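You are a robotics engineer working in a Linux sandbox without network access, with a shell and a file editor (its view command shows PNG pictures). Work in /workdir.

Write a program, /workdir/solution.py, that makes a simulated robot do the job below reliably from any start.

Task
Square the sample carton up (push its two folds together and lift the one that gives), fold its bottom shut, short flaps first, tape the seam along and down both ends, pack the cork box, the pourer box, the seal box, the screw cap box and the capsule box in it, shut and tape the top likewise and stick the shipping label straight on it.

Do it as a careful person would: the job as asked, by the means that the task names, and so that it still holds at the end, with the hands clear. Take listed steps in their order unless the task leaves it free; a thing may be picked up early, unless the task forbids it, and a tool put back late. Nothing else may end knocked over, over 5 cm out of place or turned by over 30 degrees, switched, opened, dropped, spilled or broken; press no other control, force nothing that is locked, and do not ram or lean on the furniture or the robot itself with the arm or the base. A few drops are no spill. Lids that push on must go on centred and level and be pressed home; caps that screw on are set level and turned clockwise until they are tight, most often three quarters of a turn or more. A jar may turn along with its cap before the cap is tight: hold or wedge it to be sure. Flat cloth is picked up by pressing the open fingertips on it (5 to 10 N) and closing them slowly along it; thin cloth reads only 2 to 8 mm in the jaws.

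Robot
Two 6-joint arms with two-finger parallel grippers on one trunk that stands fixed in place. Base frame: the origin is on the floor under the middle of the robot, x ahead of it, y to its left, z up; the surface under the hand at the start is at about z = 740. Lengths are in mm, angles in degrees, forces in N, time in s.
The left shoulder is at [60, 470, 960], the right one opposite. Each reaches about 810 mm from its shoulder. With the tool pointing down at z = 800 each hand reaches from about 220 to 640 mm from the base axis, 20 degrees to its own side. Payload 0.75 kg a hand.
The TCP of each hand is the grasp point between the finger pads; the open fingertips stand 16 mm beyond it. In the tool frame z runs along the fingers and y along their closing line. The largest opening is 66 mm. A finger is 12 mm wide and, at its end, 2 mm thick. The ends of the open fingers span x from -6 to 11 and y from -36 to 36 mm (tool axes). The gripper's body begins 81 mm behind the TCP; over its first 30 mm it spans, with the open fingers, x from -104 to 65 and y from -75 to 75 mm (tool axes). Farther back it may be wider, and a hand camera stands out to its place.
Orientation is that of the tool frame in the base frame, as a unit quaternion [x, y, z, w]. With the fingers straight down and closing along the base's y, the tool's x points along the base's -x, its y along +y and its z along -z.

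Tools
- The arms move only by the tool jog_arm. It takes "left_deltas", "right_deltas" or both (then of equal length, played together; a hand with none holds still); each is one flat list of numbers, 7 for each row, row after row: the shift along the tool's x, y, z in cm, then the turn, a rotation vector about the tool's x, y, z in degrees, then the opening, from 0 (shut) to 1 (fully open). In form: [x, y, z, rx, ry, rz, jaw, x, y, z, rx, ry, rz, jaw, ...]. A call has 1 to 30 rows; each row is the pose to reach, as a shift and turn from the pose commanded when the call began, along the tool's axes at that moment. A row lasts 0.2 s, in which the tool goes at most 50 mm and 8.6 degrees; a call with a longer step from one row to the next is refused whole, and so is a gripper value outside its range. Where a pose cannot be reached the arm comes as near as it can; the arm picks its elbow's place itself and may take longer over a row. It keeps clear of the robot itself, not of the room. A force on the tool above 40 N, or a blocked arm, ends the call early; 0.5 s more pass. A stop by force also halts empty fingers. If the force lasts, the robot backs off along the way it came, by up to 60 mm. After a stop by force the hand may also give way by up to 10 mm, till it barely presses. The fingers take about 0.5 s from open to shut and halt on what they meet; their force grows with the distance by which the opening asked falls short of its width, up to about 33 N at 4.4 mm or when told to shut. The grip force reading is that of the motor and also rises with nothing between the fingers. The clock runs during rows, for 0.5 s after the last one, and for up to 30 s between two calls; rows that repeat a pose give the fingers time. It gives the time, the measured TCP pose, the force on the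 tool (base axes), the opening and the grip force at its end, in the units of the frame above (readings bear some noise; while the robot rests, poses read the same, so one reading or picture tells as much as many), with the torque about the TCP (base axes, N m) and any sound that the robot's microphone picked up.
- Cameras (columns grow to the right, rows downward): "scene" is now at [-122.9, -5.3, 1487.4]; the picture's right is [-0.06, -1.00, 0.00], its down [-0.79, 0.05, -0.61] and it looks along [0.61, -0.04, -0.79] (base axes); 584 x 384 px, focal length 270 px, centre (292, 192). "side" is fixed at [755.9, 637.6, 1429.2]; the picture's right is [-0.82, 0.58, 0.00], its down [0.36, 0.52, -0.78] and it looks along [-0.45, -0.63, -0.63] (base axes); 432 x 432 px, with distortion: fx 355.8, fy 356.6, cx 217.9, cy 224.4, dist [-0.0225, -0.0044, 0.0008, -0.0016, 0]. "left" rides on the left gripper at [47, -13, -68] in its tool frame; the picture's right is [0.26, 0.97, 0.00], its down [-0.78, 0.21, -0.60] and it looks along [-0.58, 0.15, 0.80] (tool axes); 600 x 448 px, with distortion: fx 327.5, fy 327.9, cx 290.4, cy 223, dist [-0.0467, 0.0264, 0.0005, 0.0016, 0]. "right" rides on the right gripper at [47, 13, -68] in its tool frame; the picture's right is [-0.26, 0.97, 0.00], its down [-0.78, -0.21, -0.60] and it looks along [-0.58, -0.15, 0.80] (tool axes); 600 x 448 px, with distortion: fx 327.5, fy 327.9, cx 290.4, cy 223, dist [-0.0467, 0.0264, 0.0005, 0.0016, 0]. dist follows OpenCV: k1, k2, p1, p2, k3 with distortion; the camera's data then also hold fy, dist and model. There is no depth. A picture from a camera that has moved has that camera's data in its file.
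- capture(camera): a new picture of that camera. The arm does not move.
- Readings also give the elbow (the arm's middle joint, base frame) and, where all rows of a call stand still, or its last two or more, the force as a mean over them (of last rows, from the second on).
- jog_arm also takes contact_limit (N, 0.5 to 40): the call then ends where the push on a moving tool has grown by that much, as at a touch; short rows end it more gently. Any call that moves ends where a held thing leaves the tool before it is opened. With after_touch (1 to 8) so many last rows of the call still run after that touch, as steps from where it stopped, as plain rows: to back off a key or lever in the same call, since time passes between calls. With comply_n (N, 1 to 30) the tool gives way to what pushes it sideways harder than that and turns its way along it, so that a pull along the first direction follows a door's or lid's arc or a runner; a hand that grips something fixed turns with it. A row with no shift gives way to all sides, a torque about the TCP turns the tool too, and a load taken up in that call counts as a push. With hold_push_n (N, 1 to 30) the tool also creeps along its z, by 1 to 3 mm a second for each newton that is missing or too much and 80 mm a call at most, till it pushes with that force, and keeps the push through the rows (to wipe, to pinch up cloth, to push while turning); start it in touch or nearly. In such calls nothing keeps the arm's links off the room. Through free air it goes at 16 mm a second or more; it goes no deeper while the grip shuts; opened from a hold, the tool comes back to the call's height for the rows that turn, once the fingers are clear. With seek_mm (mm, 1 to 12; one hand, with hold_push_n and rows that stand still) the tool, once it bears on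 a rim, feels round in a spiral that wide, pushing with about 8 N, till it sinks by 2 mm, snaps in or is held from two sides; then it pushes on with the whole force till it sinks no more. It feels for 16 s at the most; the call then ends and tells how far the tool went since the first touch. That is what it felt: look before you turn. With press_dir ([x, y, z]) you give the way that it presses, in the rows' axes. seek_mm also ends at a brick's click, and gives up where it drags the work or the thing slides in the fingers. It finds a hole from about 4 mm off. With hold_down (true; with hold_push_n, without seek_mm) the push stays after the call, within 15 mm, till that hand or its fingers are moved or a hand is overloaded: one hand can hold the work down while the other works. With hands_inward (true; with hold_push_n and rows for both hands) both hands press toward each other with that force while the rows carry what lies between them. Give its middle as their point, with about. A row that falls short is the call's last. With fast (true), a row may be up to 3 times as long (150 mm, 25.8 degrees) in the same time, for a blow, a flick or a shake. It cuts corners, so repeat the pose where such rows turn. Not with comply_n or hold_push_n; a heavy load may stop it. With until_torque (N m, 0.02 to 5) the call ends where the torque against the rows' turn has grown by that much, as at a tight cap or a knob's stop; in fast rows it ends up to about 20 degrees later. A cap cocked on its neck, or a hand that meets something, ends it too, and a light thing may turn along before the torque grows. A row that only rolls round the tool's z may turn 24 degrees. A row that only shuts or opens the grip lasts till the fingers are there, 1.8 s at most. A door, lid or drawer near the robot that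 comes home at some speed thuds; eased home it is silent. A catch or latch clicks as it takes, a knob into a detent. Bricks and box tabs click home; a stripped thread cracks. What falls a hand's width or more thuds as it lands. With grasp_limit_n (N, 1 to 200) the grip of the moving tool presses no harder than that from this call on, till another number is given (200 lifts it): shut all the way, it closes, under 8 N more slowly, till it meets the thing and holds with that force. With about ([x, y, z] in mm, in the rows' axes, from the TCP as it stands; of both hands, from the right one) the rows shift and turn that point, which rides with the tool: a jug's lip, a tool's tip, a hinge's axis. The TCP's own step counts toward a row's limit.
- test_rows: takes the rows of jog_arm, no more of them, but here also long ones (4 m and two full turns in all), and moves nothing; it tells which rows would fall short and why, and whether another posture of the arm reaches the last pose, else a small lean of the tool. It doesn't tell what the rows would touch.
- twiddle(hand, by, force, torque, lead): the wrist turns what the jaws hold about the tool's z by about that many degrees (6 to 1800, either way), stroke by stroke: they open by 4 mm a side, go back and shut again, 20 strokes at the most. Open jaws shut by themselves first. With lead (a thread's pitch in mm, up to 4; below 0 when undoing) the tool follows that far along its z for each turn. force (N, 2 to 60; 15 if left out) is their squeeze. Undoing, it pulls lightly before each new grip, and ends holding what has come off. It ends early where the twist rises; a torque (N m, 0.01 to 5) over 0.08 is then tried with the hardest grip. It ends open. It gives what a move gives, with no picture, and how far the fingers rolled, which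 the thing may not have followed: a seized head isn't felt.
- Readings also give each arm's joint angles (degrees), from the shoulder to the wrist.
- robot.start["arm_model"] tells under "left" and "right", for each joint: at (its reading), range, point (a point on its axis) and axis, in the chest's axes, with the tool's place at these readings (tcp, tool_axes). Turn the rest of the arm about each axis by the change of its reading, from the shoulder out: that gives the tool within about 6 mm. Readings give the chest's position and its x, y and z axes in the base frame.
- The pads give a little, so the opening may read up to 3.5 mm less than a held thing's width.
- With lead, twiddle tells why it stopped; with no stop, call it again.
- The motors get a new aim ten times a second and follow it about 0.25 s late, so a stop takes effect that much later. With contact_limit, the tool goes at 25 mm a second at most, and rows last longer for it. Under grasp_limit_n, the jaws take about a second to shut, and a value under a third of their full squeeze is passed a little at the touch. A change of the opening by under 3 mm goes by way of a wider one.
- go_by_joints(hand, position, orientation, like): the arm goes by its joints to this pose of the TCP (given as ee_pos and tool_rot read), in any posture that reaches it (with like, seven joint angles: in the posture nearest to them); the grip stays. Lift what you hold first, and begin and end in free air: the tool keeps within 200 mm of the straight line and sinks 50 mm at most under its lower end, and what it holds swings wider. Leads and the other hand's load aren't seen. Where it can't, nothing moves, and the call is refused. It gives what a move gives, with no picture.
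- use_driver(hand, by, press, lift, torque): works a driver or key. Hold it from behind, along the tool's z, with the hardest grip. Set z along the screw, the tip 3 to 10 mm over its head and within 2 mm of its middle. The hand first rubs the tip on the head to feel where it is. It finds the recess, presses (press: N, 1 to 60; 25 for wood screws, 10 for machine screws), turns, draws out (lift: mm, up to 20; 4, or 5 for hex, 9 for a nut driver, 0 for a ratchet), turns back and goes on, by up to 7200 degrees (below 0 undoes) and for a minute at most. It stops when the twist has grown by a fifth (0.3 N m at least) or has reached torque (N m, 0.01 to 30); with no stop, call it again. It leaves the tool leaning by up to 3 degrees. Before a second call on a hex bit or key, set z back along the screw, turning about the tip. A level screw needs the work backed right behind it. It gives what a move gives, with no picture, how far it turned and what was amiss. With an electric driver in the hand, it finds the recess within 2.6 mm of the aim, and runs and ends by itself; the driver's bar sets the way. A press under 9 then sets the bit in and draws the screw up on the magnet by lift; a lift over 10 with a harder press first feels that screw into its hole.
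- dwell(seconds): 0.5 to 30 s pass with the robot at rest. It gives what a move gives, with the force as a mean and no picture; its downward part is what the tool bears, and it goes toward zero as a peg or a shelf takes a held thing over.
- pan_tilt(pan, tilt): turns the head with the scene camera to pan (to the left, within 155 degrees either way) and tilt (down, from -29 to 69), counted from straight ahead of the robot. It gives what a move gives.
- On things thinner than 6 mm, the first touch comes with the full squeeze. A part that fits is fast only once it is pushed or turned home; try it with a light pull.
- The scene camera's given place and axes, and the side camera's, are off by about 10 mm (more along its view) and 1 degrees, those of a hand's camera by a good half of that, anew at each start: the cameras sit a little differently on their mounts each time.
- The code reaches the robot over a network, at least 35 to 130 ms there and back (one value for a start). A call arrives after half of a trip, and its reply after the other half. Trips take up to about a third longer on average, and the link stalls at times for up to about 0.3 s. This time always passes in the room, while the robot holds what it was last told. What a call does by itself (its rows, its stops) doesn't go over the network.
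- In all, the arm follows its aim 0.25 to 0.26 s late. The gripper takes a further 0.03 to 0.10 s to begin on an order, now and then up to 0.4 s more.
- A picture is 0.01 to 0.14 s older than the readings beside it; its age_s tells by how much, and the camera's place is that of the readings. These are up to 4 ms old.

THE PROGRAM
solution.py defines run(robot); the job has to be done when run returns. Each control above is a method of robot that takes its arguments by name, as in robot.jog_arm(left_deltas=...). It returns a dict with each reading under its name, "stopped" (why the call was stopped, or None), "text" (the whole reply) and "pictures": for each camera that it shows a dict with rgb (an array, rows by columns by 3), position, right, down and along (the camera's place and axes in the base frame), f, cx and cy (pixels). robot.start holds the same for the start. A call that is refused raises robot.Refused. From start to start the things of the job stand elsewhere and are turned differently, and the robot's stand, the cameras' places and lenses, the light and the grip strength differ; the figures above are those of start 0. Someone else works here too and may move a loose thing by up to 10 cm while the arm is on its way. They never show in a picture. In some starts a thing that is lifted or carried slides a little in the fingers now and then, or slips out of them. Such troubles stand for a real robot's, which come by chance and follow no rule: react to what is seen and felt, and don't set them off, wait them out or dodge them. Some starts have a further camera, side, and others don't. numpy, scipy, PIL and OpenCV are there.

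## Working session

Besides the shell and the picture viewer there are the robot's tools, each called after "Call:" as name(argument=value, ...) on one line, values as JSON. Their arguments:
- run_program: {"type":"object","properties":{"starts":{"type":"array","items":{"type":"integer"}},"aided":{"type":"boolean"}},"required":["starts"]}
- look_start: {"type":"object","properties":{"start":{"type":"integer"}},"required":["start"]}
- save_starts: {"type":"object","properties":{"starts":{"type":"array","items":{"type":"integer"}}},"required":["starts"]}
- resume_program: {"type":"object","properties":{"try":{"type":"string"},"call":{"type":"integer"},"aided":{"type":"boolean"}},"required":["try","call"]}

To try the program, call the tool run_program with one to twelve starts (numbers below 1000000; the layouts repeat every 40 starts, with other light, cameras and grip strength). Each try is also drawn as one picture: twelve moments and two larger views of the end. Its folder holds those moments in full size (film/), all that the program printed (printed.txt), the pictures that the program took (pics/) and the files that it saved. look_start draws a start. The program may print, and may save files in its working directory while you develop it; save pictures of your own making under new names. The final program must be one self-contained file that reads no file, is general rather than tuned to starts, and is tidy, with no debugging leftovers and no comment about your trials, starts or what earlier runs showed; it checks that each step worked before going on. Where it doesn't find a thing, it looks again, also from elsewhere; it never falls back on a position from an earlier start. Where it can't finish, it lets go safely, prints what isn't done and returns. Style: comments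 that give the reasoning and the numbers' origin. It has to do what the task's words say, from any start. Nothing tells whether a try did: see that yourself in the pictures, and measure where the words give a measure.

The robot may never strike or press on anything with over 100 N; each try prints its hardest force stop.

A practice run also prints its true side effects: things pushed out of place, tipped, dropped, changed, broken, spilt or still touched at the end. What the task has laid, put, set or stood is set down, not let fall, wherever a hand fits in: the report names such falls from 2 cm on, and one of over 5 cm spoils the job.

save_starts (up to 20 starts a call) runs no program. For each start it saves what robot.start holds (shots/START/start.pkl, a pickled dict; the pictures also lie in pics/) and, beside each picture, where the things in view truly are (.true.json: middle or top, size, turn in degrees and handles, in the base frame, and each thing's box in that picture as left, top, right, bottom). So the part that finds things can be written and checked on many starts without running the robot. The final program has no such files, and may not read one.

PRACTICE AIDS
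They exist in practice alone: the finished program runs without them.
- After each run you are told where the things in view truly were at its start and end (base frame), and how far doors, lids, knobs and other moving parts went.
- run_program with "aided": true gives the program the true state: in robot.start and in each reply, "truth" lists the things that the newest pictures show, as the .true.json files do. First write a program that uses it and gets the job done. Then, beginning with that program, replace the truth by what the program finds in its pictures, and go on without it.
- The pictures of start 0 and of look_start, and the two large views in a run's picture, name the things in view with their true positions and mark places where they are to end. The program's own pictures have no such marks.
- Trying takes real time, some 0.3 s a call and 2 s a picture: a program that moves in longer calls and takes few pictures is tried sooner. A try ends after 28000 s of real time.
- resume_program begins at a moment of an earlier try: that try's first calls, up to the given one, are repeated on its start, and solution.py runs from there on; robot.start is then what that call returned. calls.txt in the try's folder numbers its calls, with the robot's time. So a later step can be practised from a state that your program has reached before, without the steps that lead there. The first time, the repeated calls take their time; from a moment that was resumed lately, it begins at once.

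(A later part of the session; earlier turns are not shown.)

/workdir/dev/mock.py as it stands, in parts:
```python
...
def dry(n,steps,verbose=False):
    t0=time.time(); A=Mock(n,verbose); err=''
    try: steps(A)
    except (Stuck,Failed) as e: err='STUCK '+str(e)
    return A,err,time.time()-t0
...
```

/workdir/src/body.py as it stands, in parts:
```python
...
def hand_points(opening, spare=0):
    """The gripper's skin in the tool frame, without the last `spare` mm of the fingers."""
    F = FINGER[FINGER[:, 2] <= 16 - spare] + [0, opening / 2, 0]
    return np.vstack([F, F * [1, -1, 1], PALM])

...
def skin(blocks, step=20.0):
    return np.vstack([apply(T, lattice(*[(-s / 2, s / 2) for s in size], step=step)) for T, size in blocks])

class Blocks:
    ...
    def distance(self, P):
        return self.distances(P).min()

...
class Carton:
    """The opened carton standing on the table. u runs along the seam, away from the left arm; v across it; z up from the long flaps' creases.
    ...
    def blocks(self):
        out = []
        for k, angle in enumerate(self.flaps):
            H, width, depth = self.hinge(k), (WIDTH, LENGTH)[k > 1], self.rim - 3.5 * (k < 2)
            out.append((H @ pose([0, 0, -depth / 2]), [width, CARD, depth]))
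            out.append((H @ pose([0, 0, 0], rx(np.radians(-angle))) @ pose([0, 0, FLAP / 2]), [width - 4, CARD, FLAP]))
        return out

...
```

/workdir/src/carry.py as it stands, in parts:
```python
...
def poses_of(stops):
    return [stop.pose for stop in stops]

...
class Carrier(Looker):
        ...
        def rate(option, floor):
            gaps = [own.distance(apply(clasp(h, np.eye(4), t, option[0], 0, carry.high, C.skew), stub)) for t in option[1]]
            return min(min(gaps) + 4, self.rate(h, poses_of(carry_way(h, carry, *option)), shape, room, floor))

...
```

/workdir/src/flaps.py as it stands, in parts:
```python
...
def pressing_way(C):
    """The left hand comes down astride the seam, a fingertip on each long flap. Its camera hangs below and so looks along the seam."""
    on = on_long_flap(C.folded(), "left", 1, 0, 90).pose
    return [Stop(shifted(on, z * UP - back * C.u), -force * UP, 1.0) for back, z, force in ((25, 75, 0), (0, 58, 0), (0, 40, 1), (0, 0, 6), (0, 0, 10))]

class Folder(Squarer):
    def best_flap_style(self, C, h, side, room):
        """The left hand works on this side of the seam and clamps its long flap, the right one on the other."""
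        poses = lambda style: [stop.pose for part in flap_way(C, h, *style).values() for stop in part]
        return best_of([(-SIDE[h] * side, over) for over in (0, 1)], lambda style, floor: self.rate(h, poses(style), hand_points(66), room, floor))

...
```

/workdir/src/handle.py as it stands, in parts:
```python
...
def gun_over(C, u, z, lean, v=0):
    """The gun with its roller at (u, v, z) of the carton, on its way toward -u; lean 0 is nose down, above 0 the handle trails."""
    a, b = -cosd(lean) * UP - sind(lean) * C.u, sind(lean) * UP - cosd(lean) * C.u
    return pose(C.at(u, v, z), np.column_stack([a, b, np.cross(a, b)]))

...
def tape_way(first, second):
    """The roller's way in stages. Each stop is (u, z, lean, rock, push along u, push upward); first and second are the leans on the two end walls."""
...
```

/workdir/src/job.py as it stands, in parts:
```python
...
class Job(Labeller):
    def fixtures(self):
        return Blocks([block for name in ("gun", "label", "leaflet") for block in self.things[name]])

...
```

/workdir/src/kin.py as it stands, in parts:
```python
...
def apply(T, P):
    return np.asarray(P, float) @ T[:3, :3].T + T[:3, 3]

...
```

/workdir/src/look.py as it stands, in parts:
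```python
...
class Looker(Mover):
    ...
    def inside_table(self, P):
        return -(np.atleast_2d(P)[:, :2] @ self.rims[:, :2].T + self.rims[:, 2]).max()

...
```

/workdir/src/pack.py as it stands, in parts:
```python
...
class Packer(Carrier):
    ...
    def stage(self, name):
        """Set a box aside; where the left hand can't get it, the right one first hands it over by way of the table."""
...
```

```bash
cd /workdir; cat src/handle.py; for k in 0 5 7 13 24; do echo "#### $k"; grep -h "watch wall 136 -12\|watch over 1\|watch top 80\|watch pressed\|trouble" runs/086_start$k/log.txt | sed 's/array//g; s/  */ /g; s/\[ /[/g; s/ th .*roller/ roller/; s/lF[^ ]* //; s/watch //' | cut -c1-170; done
```

```text
from flaps import *

def grip_on_gun(slant, at=-202, deep=7):
    return pose([at, -34, deep], tool([cosd(slant), 0, sind(slant)], ydir=[0, 1, 0]))

HUNG = np.array([35.5, -202, 7])
GUN_TAKEN, GUN_HUNG, GUN_WEIGHT = grip_on_gun(50), grip_on_gun(*HUNG), 3.0
GUN_PARTS = [Part((*CARDBOARD, "red", "yellow"), drum(-103, -61, 53.5, -24.5, 24.5)),
             Part(CARDBOARD, np.vstack([drum(0, 0, ROLLER, -24, 24), corners((-62, -60), (-30, -28), (-24, 24))]))]

def gun_over(C, u, z, lean, v=0):
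    """The gun with its roller at (u, v, z) of the carton, on its way toward -u; lean 0 is nose down, above 0 the handle trails."""
    a, b = -cosd(lean) * UP - sind(lean) * C.u, sind(lean) * UP - cosd(lean) * C.u
    return pose(C.at(u, v, z), np.column_stack([a, b, np.cross(a, b)]))

Stage = namedtuple("Stage", "name free stops")
IN_AIR, ON_WALL, ON_TOP = np.ones(3), np.array([0, 1, 1]), np.array([1, 1, 0])

def tape_way(first, second):
    """The roller's way in stages. Each stop is (u, z, lean, rock, push along u, push upward); first and second are the leans on the two end walls."""
    top = lambda u, lean: Stage("top", ON_TOP, [(u, 14, lean, -3.5, -2.5, -8)])
    return [Stage("near", IN_AIR, [(152, -55, first, 0, 0, 0)]),
            Stage("wall", ON_WALL, [(137, -55, first, 0, 0, 0), (136, -55, first, -4.5, -8, 0), (136, -40, first, -5, -8, 2)]),
            Stage("wall", ON_WALL, [(136, -12, first, -5, -8, 2)]),
            Stage("over", IN_AIR, [(136, 2, first, -4.5, -6, 2), (132, 16, first - 8, -3, -3, 2), (122, 24, 24, -3, -2.5, 1), (108, 24, 8, -3, -2.5, 0)]),
            Stage("top", ON_TOP, [(107, 14, 4, -3, -2.5, 0), (100, 14, 0, -3.5, -2.5, -8), (80, 14, 0, -3.5, -2.5, -8)]),
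            top(40, 0), top(-15, 0), top(-65, -10), top(-112, -20),
            Stage("round", IN_AIR, [(-116, 14, -20, -3, -2.5, 0), (-122, 22, -35, -2, -2, 0), (-140, 14, -50, -2, -1.5, -1), (-146, -10, second, -2, 0, -2)]),
            Stage("wall", ON_WALL, [(-136, -12, second, -1, 0, -2), (-136, -16, second, 1, 8, -2), (-136, -35, second, 1, 8, -2)]),
            Stage("wall", ON_WALL, [(-136, -62, second, 1, 8, -2)]),
            Stage("cut", IN_AIR, [(-137, -62, second, 0, 0, 0), (-146, -62, -38, 0, 0, 0), (-200, -60, -33, 0, 0, 0), (-230, -30, -28, 0, 0, 0)])]

def steadying(C, u, azimuth, pitch, roll):
    return tip_at(C.at(u, 62, CARD / 2), aimed(C.yaw + azimuth, pitch, roll))

class Taper(Folder):
    def take_gun(self):
        h, frame = "right", lambda: gun_frame(self.where["gun"])
        if "gun" not in self.things:
            self.seek("gun", h)
        way = self.approach(lambda: {h: [shifted(frame() @ GUN_TAKEN, z * UP) for z in (60, 0, 110)]}, {h: 0.8}, frame, lambda views: self.follow("gun", h, views))[h]
        self.lead("the way to the gun", right=way[:2], step=12)
        self.grip(right=0.0, hold=5, opts=dict(grasp_limit_n=13))
        del self.things["gun"]
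        self.hang_gun(HUNG)
        self.lead("the gun", right=way[2], step=10)
        self.grip(right=0.0, hold=3, opts=dict(grasp_limit_n=200))
        self.check_gun()

    def check_gun(self):
        if not 17 < self.opening("right") < 30:
            raise Stuck("the tape gun is not in the jaws")

    def sight_gun(self, slide):
        """The left camera looks along the seam at the roller and the roll. That tells how the gun sits in the right hand, in which it may have slid so far."""
        view, T = self.view("left").behind([apply(B, cuboid(np.add(size, 3))) for B, size in self.carton.blocks()]), self.tcp("right")
        shape = lambda x: moved(swung(T @ inv(grip_on_gun(*x[:3])), T[:3, 3], self.carton.v, x[3]), GUN_PARTS)
        fit = refine([view], shape, [*self.hung, 0], np.array([4, slide, 3, 2.0]), (30, 12, 4, 2))
        self.note("gun in hand", fit.x.round(1), fit.support * 100)
        if fit.support > 0.35:
            self.hang_gun(fit.x[:3])
        return fit.support > 0.35

    def put_gun_back(self):
        h, T = "right", gun_frame(self.gun_home) @ GUN_TAKEN
        self.check_gun()
        if self.push[h].any() or self.clearance(h, self.goal[h], self.shape(h), self.room()) < 10:
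            self.move(right=[Stop(push=FREE), shifted(self.want(h), 15 * np.sign((self.want(h)[:3, 3] - self.carton.T[:3, 3]) @ self.carton.u) * self.carton.u + 70 * UP)], step=10)
        self.go(h, shifted(T, 100 * UP), pace=0.8)
        self.lead("the table", right=shifted(T, 45 * UP), step=14)
        self.load[h] = (GUN_WEIGHT / 2, self.load[h][1])
        self.move(right=shifted(T, UP), step=8, hold=1)
        self.held[h], self.load[h], self.point[h] = np.zeros((0, 3)), None, FINGERTIP
        self.grip(right=0.7)
        self.lead("the gun", right=shifted(T, 60 * UP), step=15)
        self.put("gun", self.gun_home)
        self.follow("gun", h, self.glance(h))

    def hang_gun(self, x):
        self.hung, g = x, grip_on_gun(*x)
        self.gun, self.held["right"] = g, apply(inv(g), skin(GUN, 30))
        self.load["right"], self.point["right"] = (GUN_WEIGHT, apply(inv(g), [-110, -50, 0])), inv(g)[:3, 3]

    def roll(self, stage):
        C = self.carton
        holds = [swung(self.gun, self.gun[:3, 3], UP, -rock) for *_, rock, _, _ in stage.stops]
        stops = [Stop(shifted(gun_over(C, u, z, lean), C.T[:3, :3] @ self.bias) @ g, along * C.u + up * UP) for (u, z, lean, _, along, up), g in zip(stage.stops, holds)]
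        self.lead("the tape", right=stops, step=8, deg=5)
        u, z = stage.stops[-1][:2]
        if stage.name in ("over", "top") and u > -30:
            self.sight_gun(0.3)
            holds[-1] = swung(self.gun, self.gun[:3, 3], UP, -stage.stops[-1][3])
        lag = ([u, 0, z] - apply(inv(C.T), (self.tcp("right") @ inv(holds[-1]))[:3, 3]))
        self.watch(f"{stage.name} {u} {z} lag {lag.round()} bias {self.bias.round()}")
        lag = lag * stage.free
        if np.linalg.norm(lag) > 28:
            raise Stuck("the tape gun's roller is caught")
        self.bias = self.bias + 0.8 * lag

    def steady(self):
        C, h = self.carton, "left"
        self.lead("the flap", left=[Stop(push=FREE), Stop(shifted(self.want(h), 25 * UP), jaw=0.0)], step=14)
        way = lambda o: [shifted(steadying(C, *o), z * UP) for z in (25, 3)]
        options = sorted(((-70, az, pitch, roll) for az in (-60, -50, -70) for pitch in (35, 45) for roll in (0, 180)),
                         key=lambda o: gap(way(o)[0], self.want(h))[1] > 120)
        above, on = way(self.choose("steady the carton", options, lambda o, floor: self.ease(h, way(o))))
        self.go(h, above)
        self.lead("the flap", left=[on, Stop(push=-10 * UP)], step=12)

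    def tape(self):
        way = tape_way(45, -58)
        self.go("right", gun_over(self.carton, 125, 45, 20) @ self.gun, pace=0.8)
        if not self.sight_gun(6):
            raise Stuck("the tape gun hangs askew")
        self.lead("the tape gun", right=[gun_over(self.carton, *stop) @ self.gun for stop in ((165, 20, 35), (165, -45, 45))], step=20)
        self.bias = np.zeros(3)
        for i, stage in enumerate(way):
            if i == 7:
                self.steady()
            self.roll(stage)

    def bare_stretches(self):
        """Look at the seam and both end walls; returns the names of those that show bare card where the tape belongs."""
        C, across = self.carton, np.r_[-8:9:4, -62:-44:4, 46:63:4]
        self.grip(left=1.0, right=1.0, hold=0)
        views = [self.peek(h, C.at(90 * SIDE[h], 0, -20), (250, 400), (SIDE[h] * C.u, UP)) for h in HANDS] + [self.view("scene")]
        self.follow_carton(views, SPRUNG)
        C, bare = self.carton, []
        faces = {"seam": (UP, [(u, CARD / 2) for u in range(-110, 111, 10)]),
                 **{h + " end": (SIDE[h] * C.u, [(SIDE[h] * (LENGTH + CARD) / 2, z) for z in range(-12, -70, -7)]) for h in HANDS}}
        for name, (normal, stations) in faces.items():
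            P, excess = np.array([[C.at(u, v, z) for v in across] for u, z in stations]), np.full(len(stations), -1.0)
            for view in views:
                col, row, inside = view.pixels(P)
                seen, redness = inside & (view.kind[row, col] > 0), view.redness[row, col]
                if unit(view.T[:3, 3] - P.mean((0, 1))) @ normal > 0.25:
                    for k in np.flatnonzero(seen[:, :5].all(1) & (seen[:, 5:].sum(1) > 4)):
                        excess[k] = max(excess[k], np.median(redness[k, :5]) - np.median(redness[k, 5:][seen[k, 5:]]))
            self.note("tape " + name, (100 * excess).astype(int).tolist(), None)
            if np.count_nonzero(np.abs(excess[:5 if "end" in name else None]) < 0.04) > 1:
                bare.append(name)
        return bare
#### 0
249 pressed rF[0,1,-1][1,-2,3] c[353, -194, 876] yaw -48.6 tilt 0.0 th 89.9 [90, 90, 90, 90]
273 wall 136 -12 lag [-1. -0. -4.] bias [1. 4. -6.] rF[-5,10,-2][-3,-3,11] c[352, -193, 877] yaw -48.6 tilt 0.3 roller [133, -3, -9] op 23.0
276 over 108 24 lag [15. -3. 8.] bias [1. 3. -10.] rF[0,0,0][-10,13,3] c[354, -193, 876] yaw -48.6 tilt 0.2 roller [85, 4, 14] op 21.8
279 top 80 14 lag [-4. 1. 2.] bias [13. 1. -4.] rF[1,2,-10][-8,6,3] c[354, -193, 876] yaw -48.6 tilt 0.2 roller [61, 0, 15] op 21.8
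535 pressed rF[-1,-3,3][0,3,-1] c[359, -194, 792] yaw -48.5 tilt 0.1 th 89.9 [90, 90, 90, 90]
559 wall 136 -12 lag [0. 0. -3.] bias [1. 1. -6.] rF[-5,8,-1][-2,0,9] c[359, -195, 792] yaw -48.5 tilt 0.1 roller [134, -4, -10] op 23.0
562 over 108 24 lag [14. 0. 8.] bias [1. 1. -8.] rF[-1,-1,1][-9,13,1] c[359, -195, 792] yaw -48.5 tilt 0.1 roller [86, -3, 16] op 21.8
565 top 80 14 lag [-2. 0. 2.] bias [13. 1. -2.] rF[0,1,-8][-7,8,0] c[359, -195, 792] yaw -48.5 tilt 0.1 roller [65, -1, 14] op 21.7
#### 5
274 pressed rF[0,2,-4][1,-3,7] c[372, -191, 876] yaw -46.9 tilt 0.1 th 89.9 [90, 90, 90, 90]
298 wall 136 -12 lag [10. -1. -2.] bias [1. 0. -15.] rF[-4,6,-2][-6,8,18] c[372, -191, 876] yaw -46.8 tilt 0.1 roller [134, 0, -24] op 25.3
301 over 108 24 lag [-4. 15. 8.] bias [1. -1. -17.] rF[-1,4,-4][3,-2,8] c[372, -191, 876] yaw -46.8 tilt 0.1 roller [123, -1, 10] op 23.8
304 top 80 14 lag [-28. 13. 31.] bias [-3. 11. -10.] rF[-2,6,-3][5,-36,-21] c[372, -191, 876] yaw -46.8 tilt 0.1 roller [133, 4, -20] op 26.2
313 v125 trouble the tape gun's roller is caught None
332 pressed rF[0,0,-1][0,0,1] c[367, -187, 876] yaw -46.9 tilt 0.1 th 89.9 [90, 90, 90, 90]
355 wall 136 -12 lag [5. 1. -4.] bias [-0. 1. -12.] rF[-4,8,-3][-4,2,17] c[367, -188, 876] yaw -46.8 tilt 0.1 roller [132, 3, -12] op 24.3
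358 over 108 24 lag [19. -7. 10.] bias [-0. 1. -15.] rF[0,0,-1][-11,15,6] c[367, -187, 876] yaw -46.9 tilt 0.1 roller [77, 10, 16] op 21.9
361 top 80 14 lag [-2. 5. 5.] bias [15. -4. -7.] rF[1,2,-10][-9,8,3] c[367, -187, 876] yaw -46.9 tilt 0.1 roller [56, -2, 15] op 21.9
523 v212 trouble the screw cap box does not show in the carton None
629 pressed rF[-1,1,-2][3,0,4] c[377, -201, 792] yaw -44.9 tilt 0.1 th 89.8 [90, 90, 90, 90]
650 wall 136 -12 lag [10. -1. -6.] bias [-2. -0. -14.] rF[-4,7,-3][-4,5,21] c[377, -201, 792] yaw -44.9 tilt 0.2 roller [132, 3, -15] op 25.3
653 over 108 24 lag [3. 15. 8.] bias [-2. -1. -19.] rF[-1,3,-5][3,4,10] c[377, -201, 792] yaw -44.9 tilt 0.2 roller [124, 3, 9] op 25.3
656 top 80 14 lag [-28. 12. 32.] bias [-0. 11. -13.] rF[-3,6,-2][5,-35,-20] c[377, -201, 792] yaw -44.9 tilt 0.1 roller [131, 8, -20] op 26.4
665 v275 trouble the tape gun's roller is caught None
683 pressed rF[-1,1,-1][2,-1,2] c[359, -184, 792] yaw -48.1 tilt 0.1 th 89.7 [90, 90, 90, 90]
704 wall 136 -12 lag [7. 1. -2.] bias [-0. -2. -14.] rF[-4,7,-2][-4,5,16] c[358, -184, 792] yaw -48.3 tilt 0.1 roller [133, 1, -17] op 24.8
707 over 108 24 lag [-2. 8. 9.] bias [-0. -1. -15.] rF[-1,3,-3][3,0,6] c[358, -184, 792] yaw -48.3 tilt 0.1 roller [121, 4, 10] op 24.3
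710 top 80 14 lag [-28. 27. 26.] bias [-2. 5. -8.] rF[-3,6,-2][4,-35,-20] c[358, -184, 792] yaw -48.3 tilt 0.1 roller [131, -8, -16] op 26.9
719 v296 trouble the tape gun's roller is caught None
758 pressed rF[-15,12,5][27,-40,-8] c[346, -181, 792] yaw -52.7 tilt 0.0 th 89.8 [90, 0, 90, 90]
780 wall 136 -12 lag [10. 2. -1.] bias [1. -0. -11.] rF[-3,7,-1][-8,7,12] c[347, -182, 792] yaw -52.7 tilt 0.1 roller [135, -5, -26] op 26.2
783 over 108 24 lag [17. -1. 7.] bias [1. 2. -12.] rF[0,0,0][-8,16,5] c[347, -182, 792] yaw -52.7 tilt 0.1 roller [75, 3, 18] op 21.8
786 top 80 14 lag [-0. 3. 7.] bias [14. 1. -6.] rF[0,1,-8][-10,10,-1] c[347, -182, 792] yaw -52.7 tilt 0.1 roller [44, 2, 15] op 23.0
#### 7
236 pressed rF[0,2,-4][1,-3,7] c[361, -215, 876] yaw -52.4 tilt 0.0 th 89.9 [90, 90, 90, 90]
260 wall 136 -12 lag [2. 0. -3.] bias [3. 1. -6.] rF[-4,8,-1][-4,2,10] c[359, -216, 877] yaw -52.5 tilt 0.4 roller [130, -8, -9] op 23.2
263 over 108 24 lag [16. 0. 7.] bias [3. 2. -9.] rF[1,0,0][-11,14,2] c[359, -216, 877] yaw -52.6 tilt 0.4 roller [82, -6, 19] op 21.9
266 top 80 14 lag [-1. 2. 5.] bias [15. 2. -3.] rF[1,1,-8][-11,9,-1] c[361, -215, 876] yaw -52.4 tilt 0.1 roller [56, -8, 16] op 21.6
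519 pressed rF[0,1,-2][2,-1,2] c[364, -218, 792] yaw -54.1 tilt 0.0 th 89.6 [90, 90, 90, 90]
540 wall 136 -12 lag [0. 4. -2.] bias [-0. -0. -8.] rF[-3,10,-2][-3,-3,10] c[364, -218, 792] yaw -54.0 tilt 0.2 roller [131, -10, -14] op 23.7
543 over 108 24 lag [16. -3. 4.] bias [-0. 3. -9.] rF[0,1,-2][-8,13,6] c[364, -218, 792] yaw -54.0 tilt 0.2 roller [76, -2, 23] op 21.6
546 top 80 14 lag [-1. 2. 2.] bias [12. 0. -6.] rF[1,2,-11][-7,8,4] c[364, -218, 792] yaw -54.0 tilt 0.2 roller [55, -8, 15] op 21.9
#### 13
281 pressed rF[0,2,-3][1,-5,4] c[356, -200, 876] yaw -45.1 tilt 0.0 th 89.8 [90, 90, 90, 90]
304 wall 136 -12 lag [5. -0. -4.] bias [-2. -0. -10.] rF[-5,8,-2][-2,2,15] c[351, -201, 878] yaw -44.8 tilt 1.4 roller [134, 8, -8] op 23.0
307 over 108 24 lag [17. -5. 10.] bias [-2. -0. -14.] rF[-1,0,0][-7,13,4] c[353, -201, 878] yaw -44.8 tilt 0.9 roller [87, 10, 18] op 21.6
310 top 80 14 lag [-2. 5. 5.] bias [11. -5. -6.] rF[0,2,-9][-8,5,1] c[356, -200, 876] yaw -44.9 tilt 0.1 roller [69, 0, 14] op 21.6
575 pressed rF[-2,0,0][4,0,1] c[373, -202, 792] yaw -42.9 tilt 0.1 th 89.2 [90, 90, 90, 90]
597 wall 136 -12 lag [2. 1. -3.] bias [3. 4. -5.] rF[-4,7,0][-6,-1,8] c[373, -202, 792] yaw -43.0 tilt 0.1 roller [136, 2, -9] op 23.0
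600 over 108 24 lag [16. -5. 8.] bias [3. 5. -7.] rF[0,0,1][-13,13,0] c[373, -203, 792] yaw -42.8 tilt 0.2 roller [87, 9, 19] op 21.6
603 top 80 14 lag [-2. 3. 4.] bias [16. 0. -1.] rF[1,2,-8][-14,5,-3] c[373, -203, 792] yaw -42.8 tilt 0.2 roller [69, 1, 14] op 21.6
#### 24
266 pressed rF[0,2,-3][2,-3,5] c[356, -201, 876] yaw -46.1 tilt 0.4 th 89.9 [90, 90, 90, 90]
290 wall 136 -12 lag [8. 1. -4.] bias [3. -1. -8.] rF[-4,5,-1][-7,8,13] c[350, -202, 879] yaw -45.6 tilt 2.0 roller [132, -3, -8] op 22.9
293 over 108 24 lag [-6. 2. 10.] bias [3. -0. -11.] rF[-2,3,-1][2,-3,2] c[351, -202, 878] yaw -45.5 tilt 1.7 roller [123, -5, 14] op 22.6
296 top 80 14 lag [-39. 5. 7.] bias [-2. 1. -4.] rF[-5,6,-8][22,-35,-4] c[356, -201, 877] yaw -45.7 tilt 0.4 roller [128, -7, 7] op 22.9
305 v125 trouble the tape gun's roller is caught None
322 pressed rF[1,0,0][-1,0,-1] c[340, -186, 876] yaw -46.1 tilt 0.1 th 89.1 [90, 90, 90, 90]
343 wall 136 -12 lag [6. 1. -3.] bias [3. -0. -13.] rF[-4,7,-2][-7,5,17] c[336, -187, 878] yaw -45.7 tilt 1.3 roller [134, -1, -10] op 23.2
346 over 108 24 lag [16. -1. 10.] bias [3. 1. -15.] rF[1,1,-2][-13,13,6] c[336, -187, 877] yaw -45.9 tilt 1.0 roller [89, 1, 17] op 22.0
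349 top 80 14 lag [-1. 2. 5.] bias [15. 0. -8.] rF[1,2,-10][-12,8,3] c[340, -187, 876] yaw -45.8 tilt 0.2 roller [64, -2, 15] op 21.8
651 pressed rF[2,2,-2][-2,-1,1] c[362, -205, 792] yaw -46.2 tilt 0.1 th 89.0 [90, 90, 90, 90]
671 wall 136 -12 lag [3. 2. -3.] bias [2. -1. -10.] rF[-4,7,-2][-4,2,13] c[362, -205, 792] yaw -46.4 tilt 0.2 roller [137, -3, -8] op 23.2
674 over 108 24 lag [17. -4. 7.] bias [2. 1. -12.] rF[1,1,-2][-13,14,6] c[362, -205, 792] yaw -46.4 tilt 0.1 roller [86, 2, 20] op 22.0
677 top 80 14 lag [-1. 6. 6.] bias [15. -2. -7.] rF[2,2,-11][-13,7,1] c[362, -205, 792] yaw -46.4 tilt 0.1 roller [67, -6, 14] op 21.8
```

```bash
cd /workdir; cat src/flaps.py; cat tools/views.py; python tools/views.py 086_start2 3 520 142 143 144 145 146 147
```

```text
from square import *

TUCKED, SPRUNG, SHUT = (52, 52, 0, 0), (87, 87, 48, 48), (90, 90, 90, 90)
HALF_DONE = [(87, 87, 22, 48), (87, 87, 48, 22), (60, 60, 22, 22), TUCKED]
FINGER_U, FINGER_PITCH = 96.0, 49.0
TURNED, SLACK = 52.0, 21.0
PUSH_U = {"left": -FINGER_U, "right": -15.0}

def fingers_inward(C, h, over, pitch=FINGER_PITCH, roll=0):
    return turn(C.u, roll) @ aimed(C.yaw - C.skew + 90 + 90 * SIDE[h], pitch, 180 * over)

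def on_short_flap(C, h, over, angle, r, v, off=0, pitch=FINGER_PITCH):
    """The open fingertips on the short flap at this hand's end, r from its crease; the middle between them is at v."""
    x = np.interp(angle - pitch, [-15, 15], [9, -4] if over else [-4, 9])
    torque = np.interp(angle, [0, 12, 90], [0, 50, 105]) * (off == 0)
    return Stop(tip_at(C.on_flap(SIDE[h] > 0, angle, r, v, off), fingers_inward(C, h, over, pitch), x), (-SIDE[h] * cosd(angle) * C.u - sind(angle) * UP) * torque / r, 1.0)

def tucking_way(C, h, over):
    """Both open fingertips push the short flap in: one near its middle, one toward the corner that is still a little sharp."""
    def at(angle, off=0):
        D = C.placed(C.x, C.y, C.yaw, np.interp(angle, [0, 20], [C.skew, 0]))
        return on_short_flap(D, h, over, angle, np.interp(angle, [0, 90], [56, 43]), 20 * SIDE[h] * (C.rim == BOTTOM_UP), off, 37)

    return [at(0, 35), at(0, 8)] + [at(angle) for angle in np.linspace(0, 100, 11)] + [at(80), at(55, 1), at(35, 25)]

def on_long_flap(C, h, side, over, angle, r=53.5, off=0, u=None):
    """The left hand's outer fingertip on the long flap on this side, or the right hand's shut ones, which lean outward to clear it."""
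    R, jaw = (fingers_inward(C, h, over), 1.0) if h == "left" else (fingers_inward(C, h, over, 58, -14 * side), 0.0)
    T = tip_at(C.on_flap(2 + (side > 0), angle, r, u or PUSH_U[h], off), R, x=-4 if over else 9, y=(35 * jaw - 2) * np.sign(side * C.v @ R[:, 1]))
    return Stop(T, (-side * cosd(angle) * C.v - sind(angle) * UP) * (0.5 + angle / 30) * (off == 0), jaw)

def flap_way(C, h, side, over):
    """The jaws come astride the long flap on this side and the inner finger folds the short flap down. They clamp the long flap and turn it in,
    bring it back to where it is slack, and then push it shut."""
    C, rest, start = C.folded(), min(C.flaps[SIDE[h] > 0] - 10, 50), max(C.flaps[2 + (side > 0)], SLACK)
    short = lambda angle, off=0: on_short_flap(C, h, over, angle, np.interp(angle, [0, 80], [48, LENGTH / 2 - FINGER_U]), side * WIDTH / 2, off)
    turned = lambda angle: swung(short(91).pose, C.at(0, side * WIDTH / 2, 0), C.u, side * angle)
    long = lambda *at, **kw: on_long_flap(C, h, side, over, *at, **kw)
    if h == "left":
        out = [Stop(shifted(turned(SLACK), 13 * UP), jaw=1.0), long(SLACK, 28, 24)]
    else:
        out = [Stop(shifted(turned(SLACK), 10 * UP), jaw=0.4), Stop(shifted(turned(SLACK), 48 * C.u + 14 * UP)), long(SLACK, off=22, u=145)]
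    return dict(short=[Stop(shifted(short(rest, 12).pose, (28 + rest / 3) * SIDE[h] * C.u + 15 * UP)), short(rest, 12)] + [short(a) for a in np.linspace(rest, 91, 10)],
                turn=[Stop(turned(a)) for a in np.linspace(0, TURNED, 4)[1:]],
                out=[Stop(turned(SLACK), FREE), Stop(turned(SLACK), jaw=0.15), *out],
                long=[long(start, off=15)] + [long(a) for a in np.linspace(start, 90, 8)])

def pressing_way(C):
    """The left hand comes down astride the seam, a fingertip on each long flap. Its camera hangs below and so looks along the seam."""
    on = on_long_flap(C.folded(), "left", 1, 0, 90).pose
    return [Stop(shifted(on, z * UP - back * C.u), -force * UP, 1.0) for back, z, force in ((25, 75, 0), (0, 58, 0), (0, 40, 1), (0, 0, 6), (0, 0, 10))]

class Folder(Squarer):
    def best_flap_style(self, C, h, side, room):
        """The left hand works on this side of the seam and clamps its long flap, the right one on the other."""
        poses = lambda style: [stop.pose for part in flap_way(C, h, *style).values() for stop in part]
        return best_of([(-SIDE[h] * side, over) for over in (0, 1)], lambda style, floor: self.rate(h, poses(style), hand_points(66), room, floor))

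    def lagging(self, *hands):
        return max(gap(self.tcp(h), self.want(h))[0] for h in hands)

    def best_tuck(self, C, h, room):
        return best_of((0, 1), lambda over, floor: self.rate(h, poses_of(tucking_way(C, h, over)), hand_points(66), room, floor))

    def tuck(self):
        plan = lambda: {h: tucking_way(self.carton, h, self.best_tuck(self.carton, h, self.room(["carton"]))[1]) for h in HANDS}
        self.approach(plan, dict(left=1.0, right=1.0), lambda: self.carton.T, self.follow_carton)
        way = plan()
        for part in (slice(0, 5), slice(5, 9), slice(9, 13), slice(13, None)):
            self.lead("a short flap", **{h: way[h][part] for h in HANDS}, step=7)
            self.watch("tuck")
        self.place(self.carton.folded(*TUCKED))
        self.follow_carton(self.glance(*HANDS))

    def flap_ways(self):
        # The hands press on the two corners that are still a little sharp, which squares the carton; overturning swaps them.
        C, room = self.carton, self.room(["carton"])
        return {h: flap_way(C, h, *self.best_flap_style(C, h, 1 if C.rim == UPRIGHT else -1, room)[1]) for h in HANDS}

    def sweep(self, h, way):
        self.trim[h] = np.zeros(6)
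        self.lead("a long flap", **{h: way[:-4]}, step=12)
        self.watch("50")
        if self.lagging(h) < 18:
            self.lead("a long flap", **{h: way[-4:] + [Stop(push=-10 * UP)]}, step=7)
            self.watch("90")
        if self.lagging(h) > 16:
            raise Stuck("the flaps jam")

    def fold_flaps(self):
        self.approach(lambda: {h: way["short"][:1] for h, way in self.flap_ways().items()}, dict(left=1.0, right=1.0), lambda: self.carton.T, self.follow_carton)
        way = self.flap_ways()
        self.lead("a short flap", **{h: way[h]["short"] for h in HANDS}, step=7)
        self.watch("down")
        self.settle(*HANDS, tol=2)
        self.watch("settled")
        self.lead("a long flap", **{h: Stop(jaw=0.0) for h in HANDS}, hold=2)
        self.watch("clamped")
        if self.lagging(*HANDS) > 14:
            raise Stuck("the long flaps are not between the jaws")
        self.lead("a long flap", **{h: way[h]["turn"] for h in HANDS}, deg=5)
        self.watch("turned")
        self.place(self.carton.folded(*SPRUNG))
        self.lead("a long flap", left=Stop(push=-5 * UP))
        for h in ("right", "left"):
            self.lead("a long flap", **{h: way[h]["out"][:3]}, deg=5, hold=1)
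            self.watch("opened")
            self.sweep(h, way[h]["out"][3:] + way[h]["long"])

    def finish_flaps(self):
        """One long flap already holds the short ones down: that one is pressed shut first, and then the other goes freely."""
        plan = lambda: {h: [Stop(shifted(way["long"][0].pose, 45 * UP)), *way["long"]] for h, way in self.flap_ways().items()}
        way = self.approach(plan, dict(left=1.0, right=0.0), lambda: self.carton.T, self.follow_carton)
        left_first = self.carton.flaps[2 + (self.carton.rim == UPRIGHT)] > 40
        for h in HANDS if left_first else HANDS[::-1]:
            self.sweep(h, way[h])

    def shut_flaps(self):
        """Fold the short flaps in and the long ones over them; let go, the long ones spring back halfway."""
        for _ in range(4):
            try:
                if not any(self.carton.flaps):
                    self.tuck()
                self.finish_flaps() if max(self.carton.flaps[2:]) > 40 else self.fold_flaps()
                self.lead("a long flap", right=[Stop(push=FREE), shifted(self.want("right"), 90 * UP + 40 * self.carton.u)], step=20)
                self.lift_left()
                self.place(self.carton.folded(*SPRUNG))
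            except Stuck as trouble:
                self.note("trouble", trouble, None)
                self.let_go()
            self.follow_carton(self.glance(*HANDS), *{SPRUNG, *HALF_DONE} - {self.carton.flaps})
            if self.carton.flaps == SPRUNG:
                return
        raise Stuck("the flaps do not fold")

    def press_shut(self):
        plan = lambda: {"left": pressing_way(self.carton)}
        self.lead("the long flaps", **self.approach(plan, dict(left=1.0), lambda: self.carton.T, self.follow_carton), step=8)
        self.place(self.carton.folded(*SHUT))
        self.watch("pressed")

    def lift_left(self):
        self.lead("the flaps", left=[Stop(push=FREE), shifted(self.want("left"), 90 * UP)], step=14)
"""views.py RUN cols width (cam[:a:b] | numbers...) -> tmp/a.png"""
import sys; sys.path[:0]=['/workdir/src','/workdir/dev']
import pickle,glob,cv2,numpy as np
run,cols,w=sys.argv[1],int(sys.argv[2]),int(sys.argv[3]); ims=[]
fs=sorted(glob.glob(f'/workdir/runs/{run}/view_*.pkl'))
def add(i,d):
    im=d['pic']['rgb'][...,::-1]
    if d['cam']=='scene': im=im[70:330,130:478]
    im=cv2.resize(im,(w,w*3//4),interpolation=cv2.INTER_AREA if w<im.shape[1] else cv2.INTER_CUBIC).copy(); cv2.putText(im,f"{i} {d['cam']} c{d['n']}",(5,16),0,0.5,(0,200,0),2); ims.append(im)
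for a in sys.argv[4:]:
    if a[0].isalpha():
        cam,lo,hi=(a.split(':')+['0','9999'][a.count(':'):])
        for i,f in enumerate(fs):
            if int(lo)<=i<=int(hi):
                d=pickle.load(open(f,'rb'))
                if d['cam']==cam or cam=='all': add(i,d)
    else: add(int(a)%len(fs),pickle.load(open(fs[int(a)],'rb')))
ims+=[ims[0]*0]*(-len(ims)%cols)
cv2.imwrite('/workdir/tmp/a.png',np.vstack([np.hstack(ims[i:i+cols]) for i in range(0,len(ims),cols)]))
```

View /workdir/tmp/a.png

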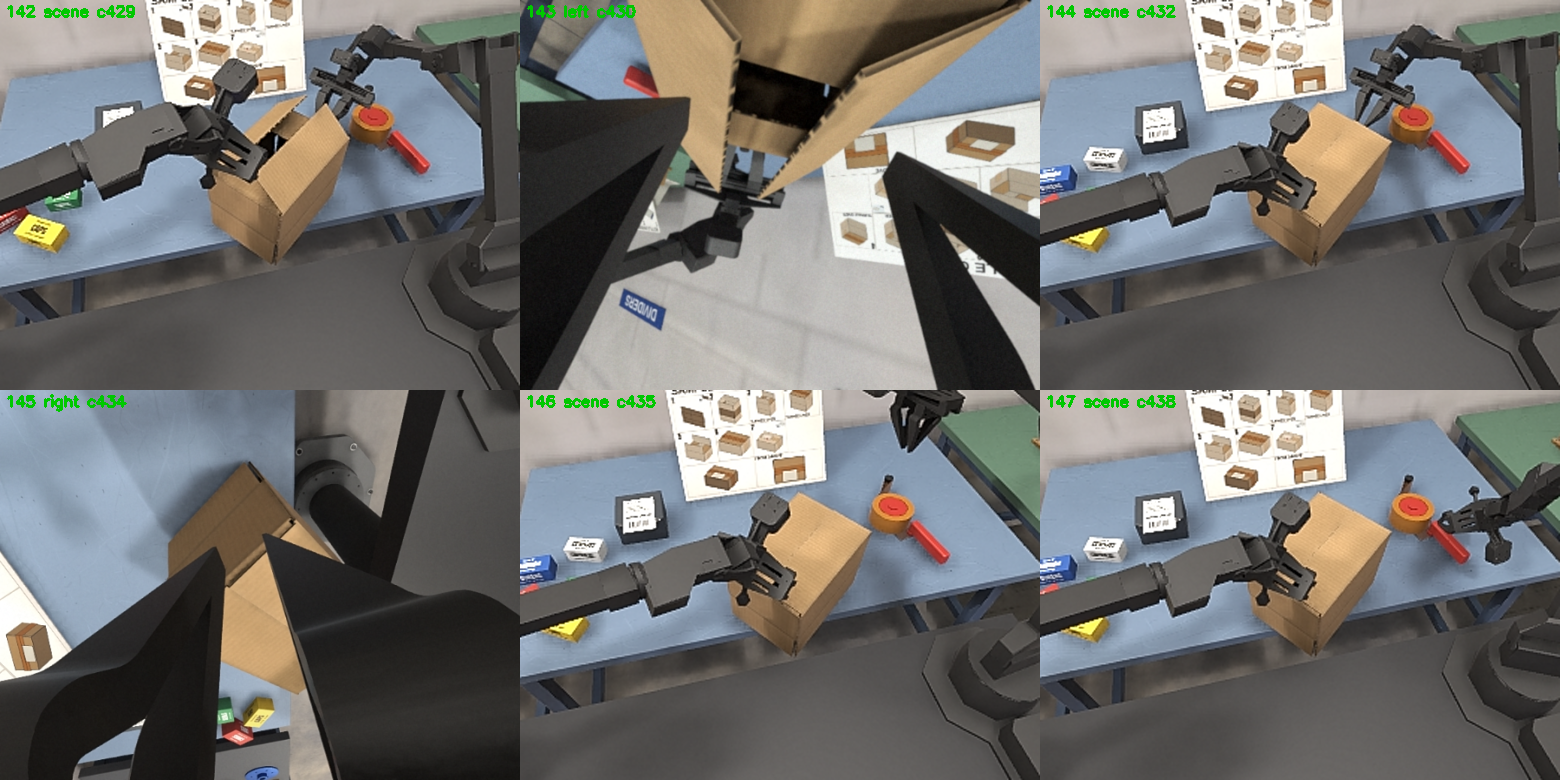

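```bash
cd /workdir; export OMP_NUM_THREADS=1 OPENBLAS_NUM_THREADS=1; cat dev/mock.py | head -70; cat > tmp/t1.py <<'E'
import sys; sys.path[:0]=['/workdir/dev']
from mock import *
def steps(A):
    print('gun',A.where['gun'],'label',A.where['label'],'edge',400-A.inside_table(np.array([400,-150])))
    for yaw in (-37,-42,-47,-52,-57,-62):
      for y in (-150,-170,-190,-210):
        out=[]
        for x in (355,385,400,415,430):
            C, room = Carton(x,y,yaw, BOTTOM_UP), A.room(["flat carton", "carton", "gun", *BOXES])
            fx=A.fixtures().distance(skin(C.blocks(), 40)) - 15
            gun, upright = np.vstack([hand_points(22), apply(inv(GUN_HUNG), skin(GUN, 40))]), Carton(x,y,yaw, UPRIGHT)
            ways = [[gun_over(D, *stop[:3]) @ GUN_HUNG for stage in tape_way(45, -58) for stop in stage.stops] for D in (C, upright)]
            r=[A.rate("right", way, gun, room)+6 for way in ways]+[A.rate("left", poses_of(pressing_way(C)), hand_points(66), room)]+[A.best_flap_style(upright, h, 1, room)[0] for h in HANDS]
            out.append(f"{x}:"+','.join(f'{v:.0f}' for v in [fx]+r))
        print(yaw,y,*[f'{o:26s}' for o in out])
print(dry(2,steps,False)[1])
E
python tmp/t1.py
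```

```text
"""dry run of the planning over the layouts: no physics, no pictures"""
import sys; sys.path[:0]=['/workdir/src','/workdir/dev']
from job import *
import pickle, time, traceback
np.set_printoptions(precision=1,suppress=True,linewidth=220,legacy='1.25')
LAY=pickle.load(open('/workdir/dev/layouts.pkl','rb'))
class Failed(Exception): pass
class Mock(Job):
    def __init__(s,n,verbose=False):
        class R: start={f'{h}_{k}':v for h in HANDS for k,v in (('joint angles',angles_of(h,PARKED[h])),('ee_pos',fk(h,PARKED[h])[:3,3]),('opening',66))}
        Mover.__init__(s,R()); s.where,s.carton,s.notes,s.verbose={},None,[],verbose
        s.mount={h:pose([47,13*SIDE[h],-68],Rot.from_matrix(np.array([[-.26*SIDE[h],.97,0],[-.78,-.21*SIDE[h],-.6],[-.58,-.15*SIDE[h],.8]]).T).as_matrix()) for h in HANDS}
        for k,x in LAY[n].items():
            if k=='rims': s.rims=x
            else: s.put('flat carton' if k=='flat' else k,x)
        s.gun_home=s.where['gun']; s.shear=0; s.flaps_seen=np.full(4,90.)
    def read_joints(s,h): return s.goal[h] if hasattr(s,'goal') else PARKED[h]
    def call(s,name,**k): s.calls+=1; return dict(stopped=None,text='')
    def report(s,r): pass
    def view(s,c): s.calls+=1
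    def note(s,what,best=None,top=None):
        s.notes.append((what,best,top))
        if s.verbose: print('  ',what,best,top and round(top,1))
    def spot(s,name,views,sure=0): return 0
    def spot_carton(s,views,*a): return 0
    def check_hold(s,h,n): pass
    def check_gun(s): pass
    def in_carton(s,n,v): return True
    def sight_gun(s,x): return True
    def bare_stretches(s): return []
    def let_go(s,*h): raise Failed(s.notes[-1][1])
    def fit_carton(s,views,blocks,x,leeway): return Fit(np.array(x[0],float),1,0)
    def holds(s,h,name): return True
    def tips(s,style):
        t=Job.tips(s,style)
        return {'left':np.array([0,0,743.8]),'right':np.array([0,0,742])} if t['right'][2]<745 else t
def dry(n,steps,verbose=False):
    t0=time.time(); A=Mock(n,verbose); err=''
    try: steps(A)
    except (Stuck,Failed) as e: err='STUCK '+str(e)
    return A,err,time.time()-t0
def from_ck(name,verbose=True):
    d=pickle.load(open(f'/workdir/ck/{name}.pkl','rb')); A=Mock(0,verbose); SHOULDER.update(d.pop('_sh')); A.__dict__.update(d); A.verbose=verbose; return A
gun [ 660.7 -573.    11. ] label [655. 110.   0.] edge 296.0
-37 -150 355:195,-7,2,33,19,3       385:166,-66,-65,28,18,-4   400:151,-68,-66,25,18,-10  415:137,-69,-68,22,17,-71  430:122,-71,-69,19,16,-72 
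-37 -170 355:191,-7,2,21,16,4       385:162,-67,-65,16,14,-3   400:147,-68,-67,13,14,-8   415:133,-69,-68,10,13,-14  430:118,-71,-70,7,13,-71  
-37 -190 355:179,-8,2,8,12,5        385:158,-67,-65,4,11,-2    400:143,-68,-67,1,9,-6     415:128,-70,-68,-1,6,-11   430:114,-71,-70,-4,4,-71  
-37 -210 355:163,-10,2,-4,1,6       385:145,-67,-66,-8,-2,-1   400:137,-68,-67,-11,-4,-5  415:124,-70,-68,-13,-7,-9  430:109,-71,-70,-70,-9,-17
-42 -150 355:194,12,4,36,17,7       385:164,-7,6,35,16,1       400:150,-65,-4,32,16,-3    415:135,-66,-65,29,16,-8   430:120,-68,-66,25,16,-70 
-42 -170 355:189,11,4,28,19,8       385:160,-8,5,23,18,2       400:145,-65,-5,20,17,-2    415:131,-67,-65,17,16,-6   430:116,-68,-67,13,15,-12 
-42 -190 355:184,9,4,16,15,9        385:156,-10,3,11,14,3      400:141,-65,-7,8,13,-1     415:127,-67,-65,5,13,-5    430:112,-68,-67,2,12,-10  
-42 -210 355:169,7,4,4,11,9         385:149,-65,0,-1,8,3       400:137,-66,-9,-4,6,-0     415:122,-67,-66,-7,3,-4    430:108,-69,-67,-10,0,-9  
-47 -150 355:193,-7,7,32,13,12      385:164,-4,9,31,12,6       400:149,-4,10,31,12,3      415:134,-7,7,31,12,-1      430:120,-65,-3,30,12,-6   
-47 -170 355:189,6,18,34,15,12      385:159,8,22,29,14,7       400:145,1,15,25,14,3       415:130,-8,5,22,14,-0      430:115,-65,-5,18,15,-4   
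-47 -190 355:185,19,18,22,17,12     385:155,8,22,17,17,7       400:141,-1,12,14,16,4      415:126,-64,3,10,15,1      430:111,-65,-7,7,14,-4    
-47 -210 355:177,24,18,10,14,13     385:151,6,19,5,12,7        400:136,-3,9,2,12,4        415:122,-64,-0,-1,11,1     430:107,-66,-64,-5,9,-3   
-52 -150 355:194,-66,-65,28,9,16    385:164,-66,-65,28,10,11   400:150,-66,-65,28,10,8    415:135,-66,-64,29,11,5    430:120,-66,-65,29,12,1   
-52 -170 355:189,-65,1,30,11,16     385:160,-65,2,31,12,11     400:145,-64,2,29,12,8      415:131,-64,3,26,12,5      430:116,-64,2,21,13,2     
-52 -190 355:185,0,14,28,13,16      385:156,2,15,21,14,11      400:141,2,16,18,14,8       415:126,2,16,14,14,5       430:112,-0,13,10,15,2     
-52 -210 355:181,13,27,16,16,16     385:151,15,28,10,15,11     400:137,15,28,6,14,9       415:122,6,19,3,13,6        430:108,-3,10,-1,12,2     
-57 -150 355:195,-68,-65,25,8,20    385:166,-68,-65,26,10,15   400:151,-65,-66,26,11,13   415:137,-65,-66,27,12,10   430:122,-65,-66,28,14,7   
-57 -170 355:191,-66,-66,27,10,20   385:162,-66,-65,28,11,15   400:147,-66,-65,29,12,13   415:132,-66,-66,28,13,10   430:118,-67,-66,23,15,7   
-57 -190 355:187,-64,-5,30,12,20    385:157,-64,-4,24,13,15    400:143,-65,-4,20,14,13    415:128,-65,-4,16,15,10    430:113,-65,-5,12,16,7    
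-57 -210 355:182,-5,9,19,14,20      385:153,-4,9,13,15,15      400:139,-4,9,9,16,13       415:124,-4,9,5,15,10       430:109,-5,8,1,14,7       
-62 -150 355:198,-66,-68,23,10,24   385:168,-66,-68,25,12,20   400:154,-67,-68,26,13,17   415:139,-67,-68,27,13,15   430:125,-67,-69,28,14,12  
-62 -170 355:194,-69,-66,26,11,24   385:164,-65,-66,27,14,19   400:150,-65,-66,28,15,17   415:135,-65,-66,28,16,15   430:120,-66,-67,23,17,12  
-62 -190 355:189,-67,-66,28,13,23   385:160,-67,-66,26,15,19   400:145,-67,-66,22,16,17   415:131,-67,-64,17,18,14   430:116,-67,-65,13,19,12  
-62 -210 355:184,-65,-9,22,14,23    385:156,-65,-9,14,16,19    400:141,-65,-10,10,18,17   415:126,-65,-64,6,17,14    430:112,-66,-65,2,15,12   
```

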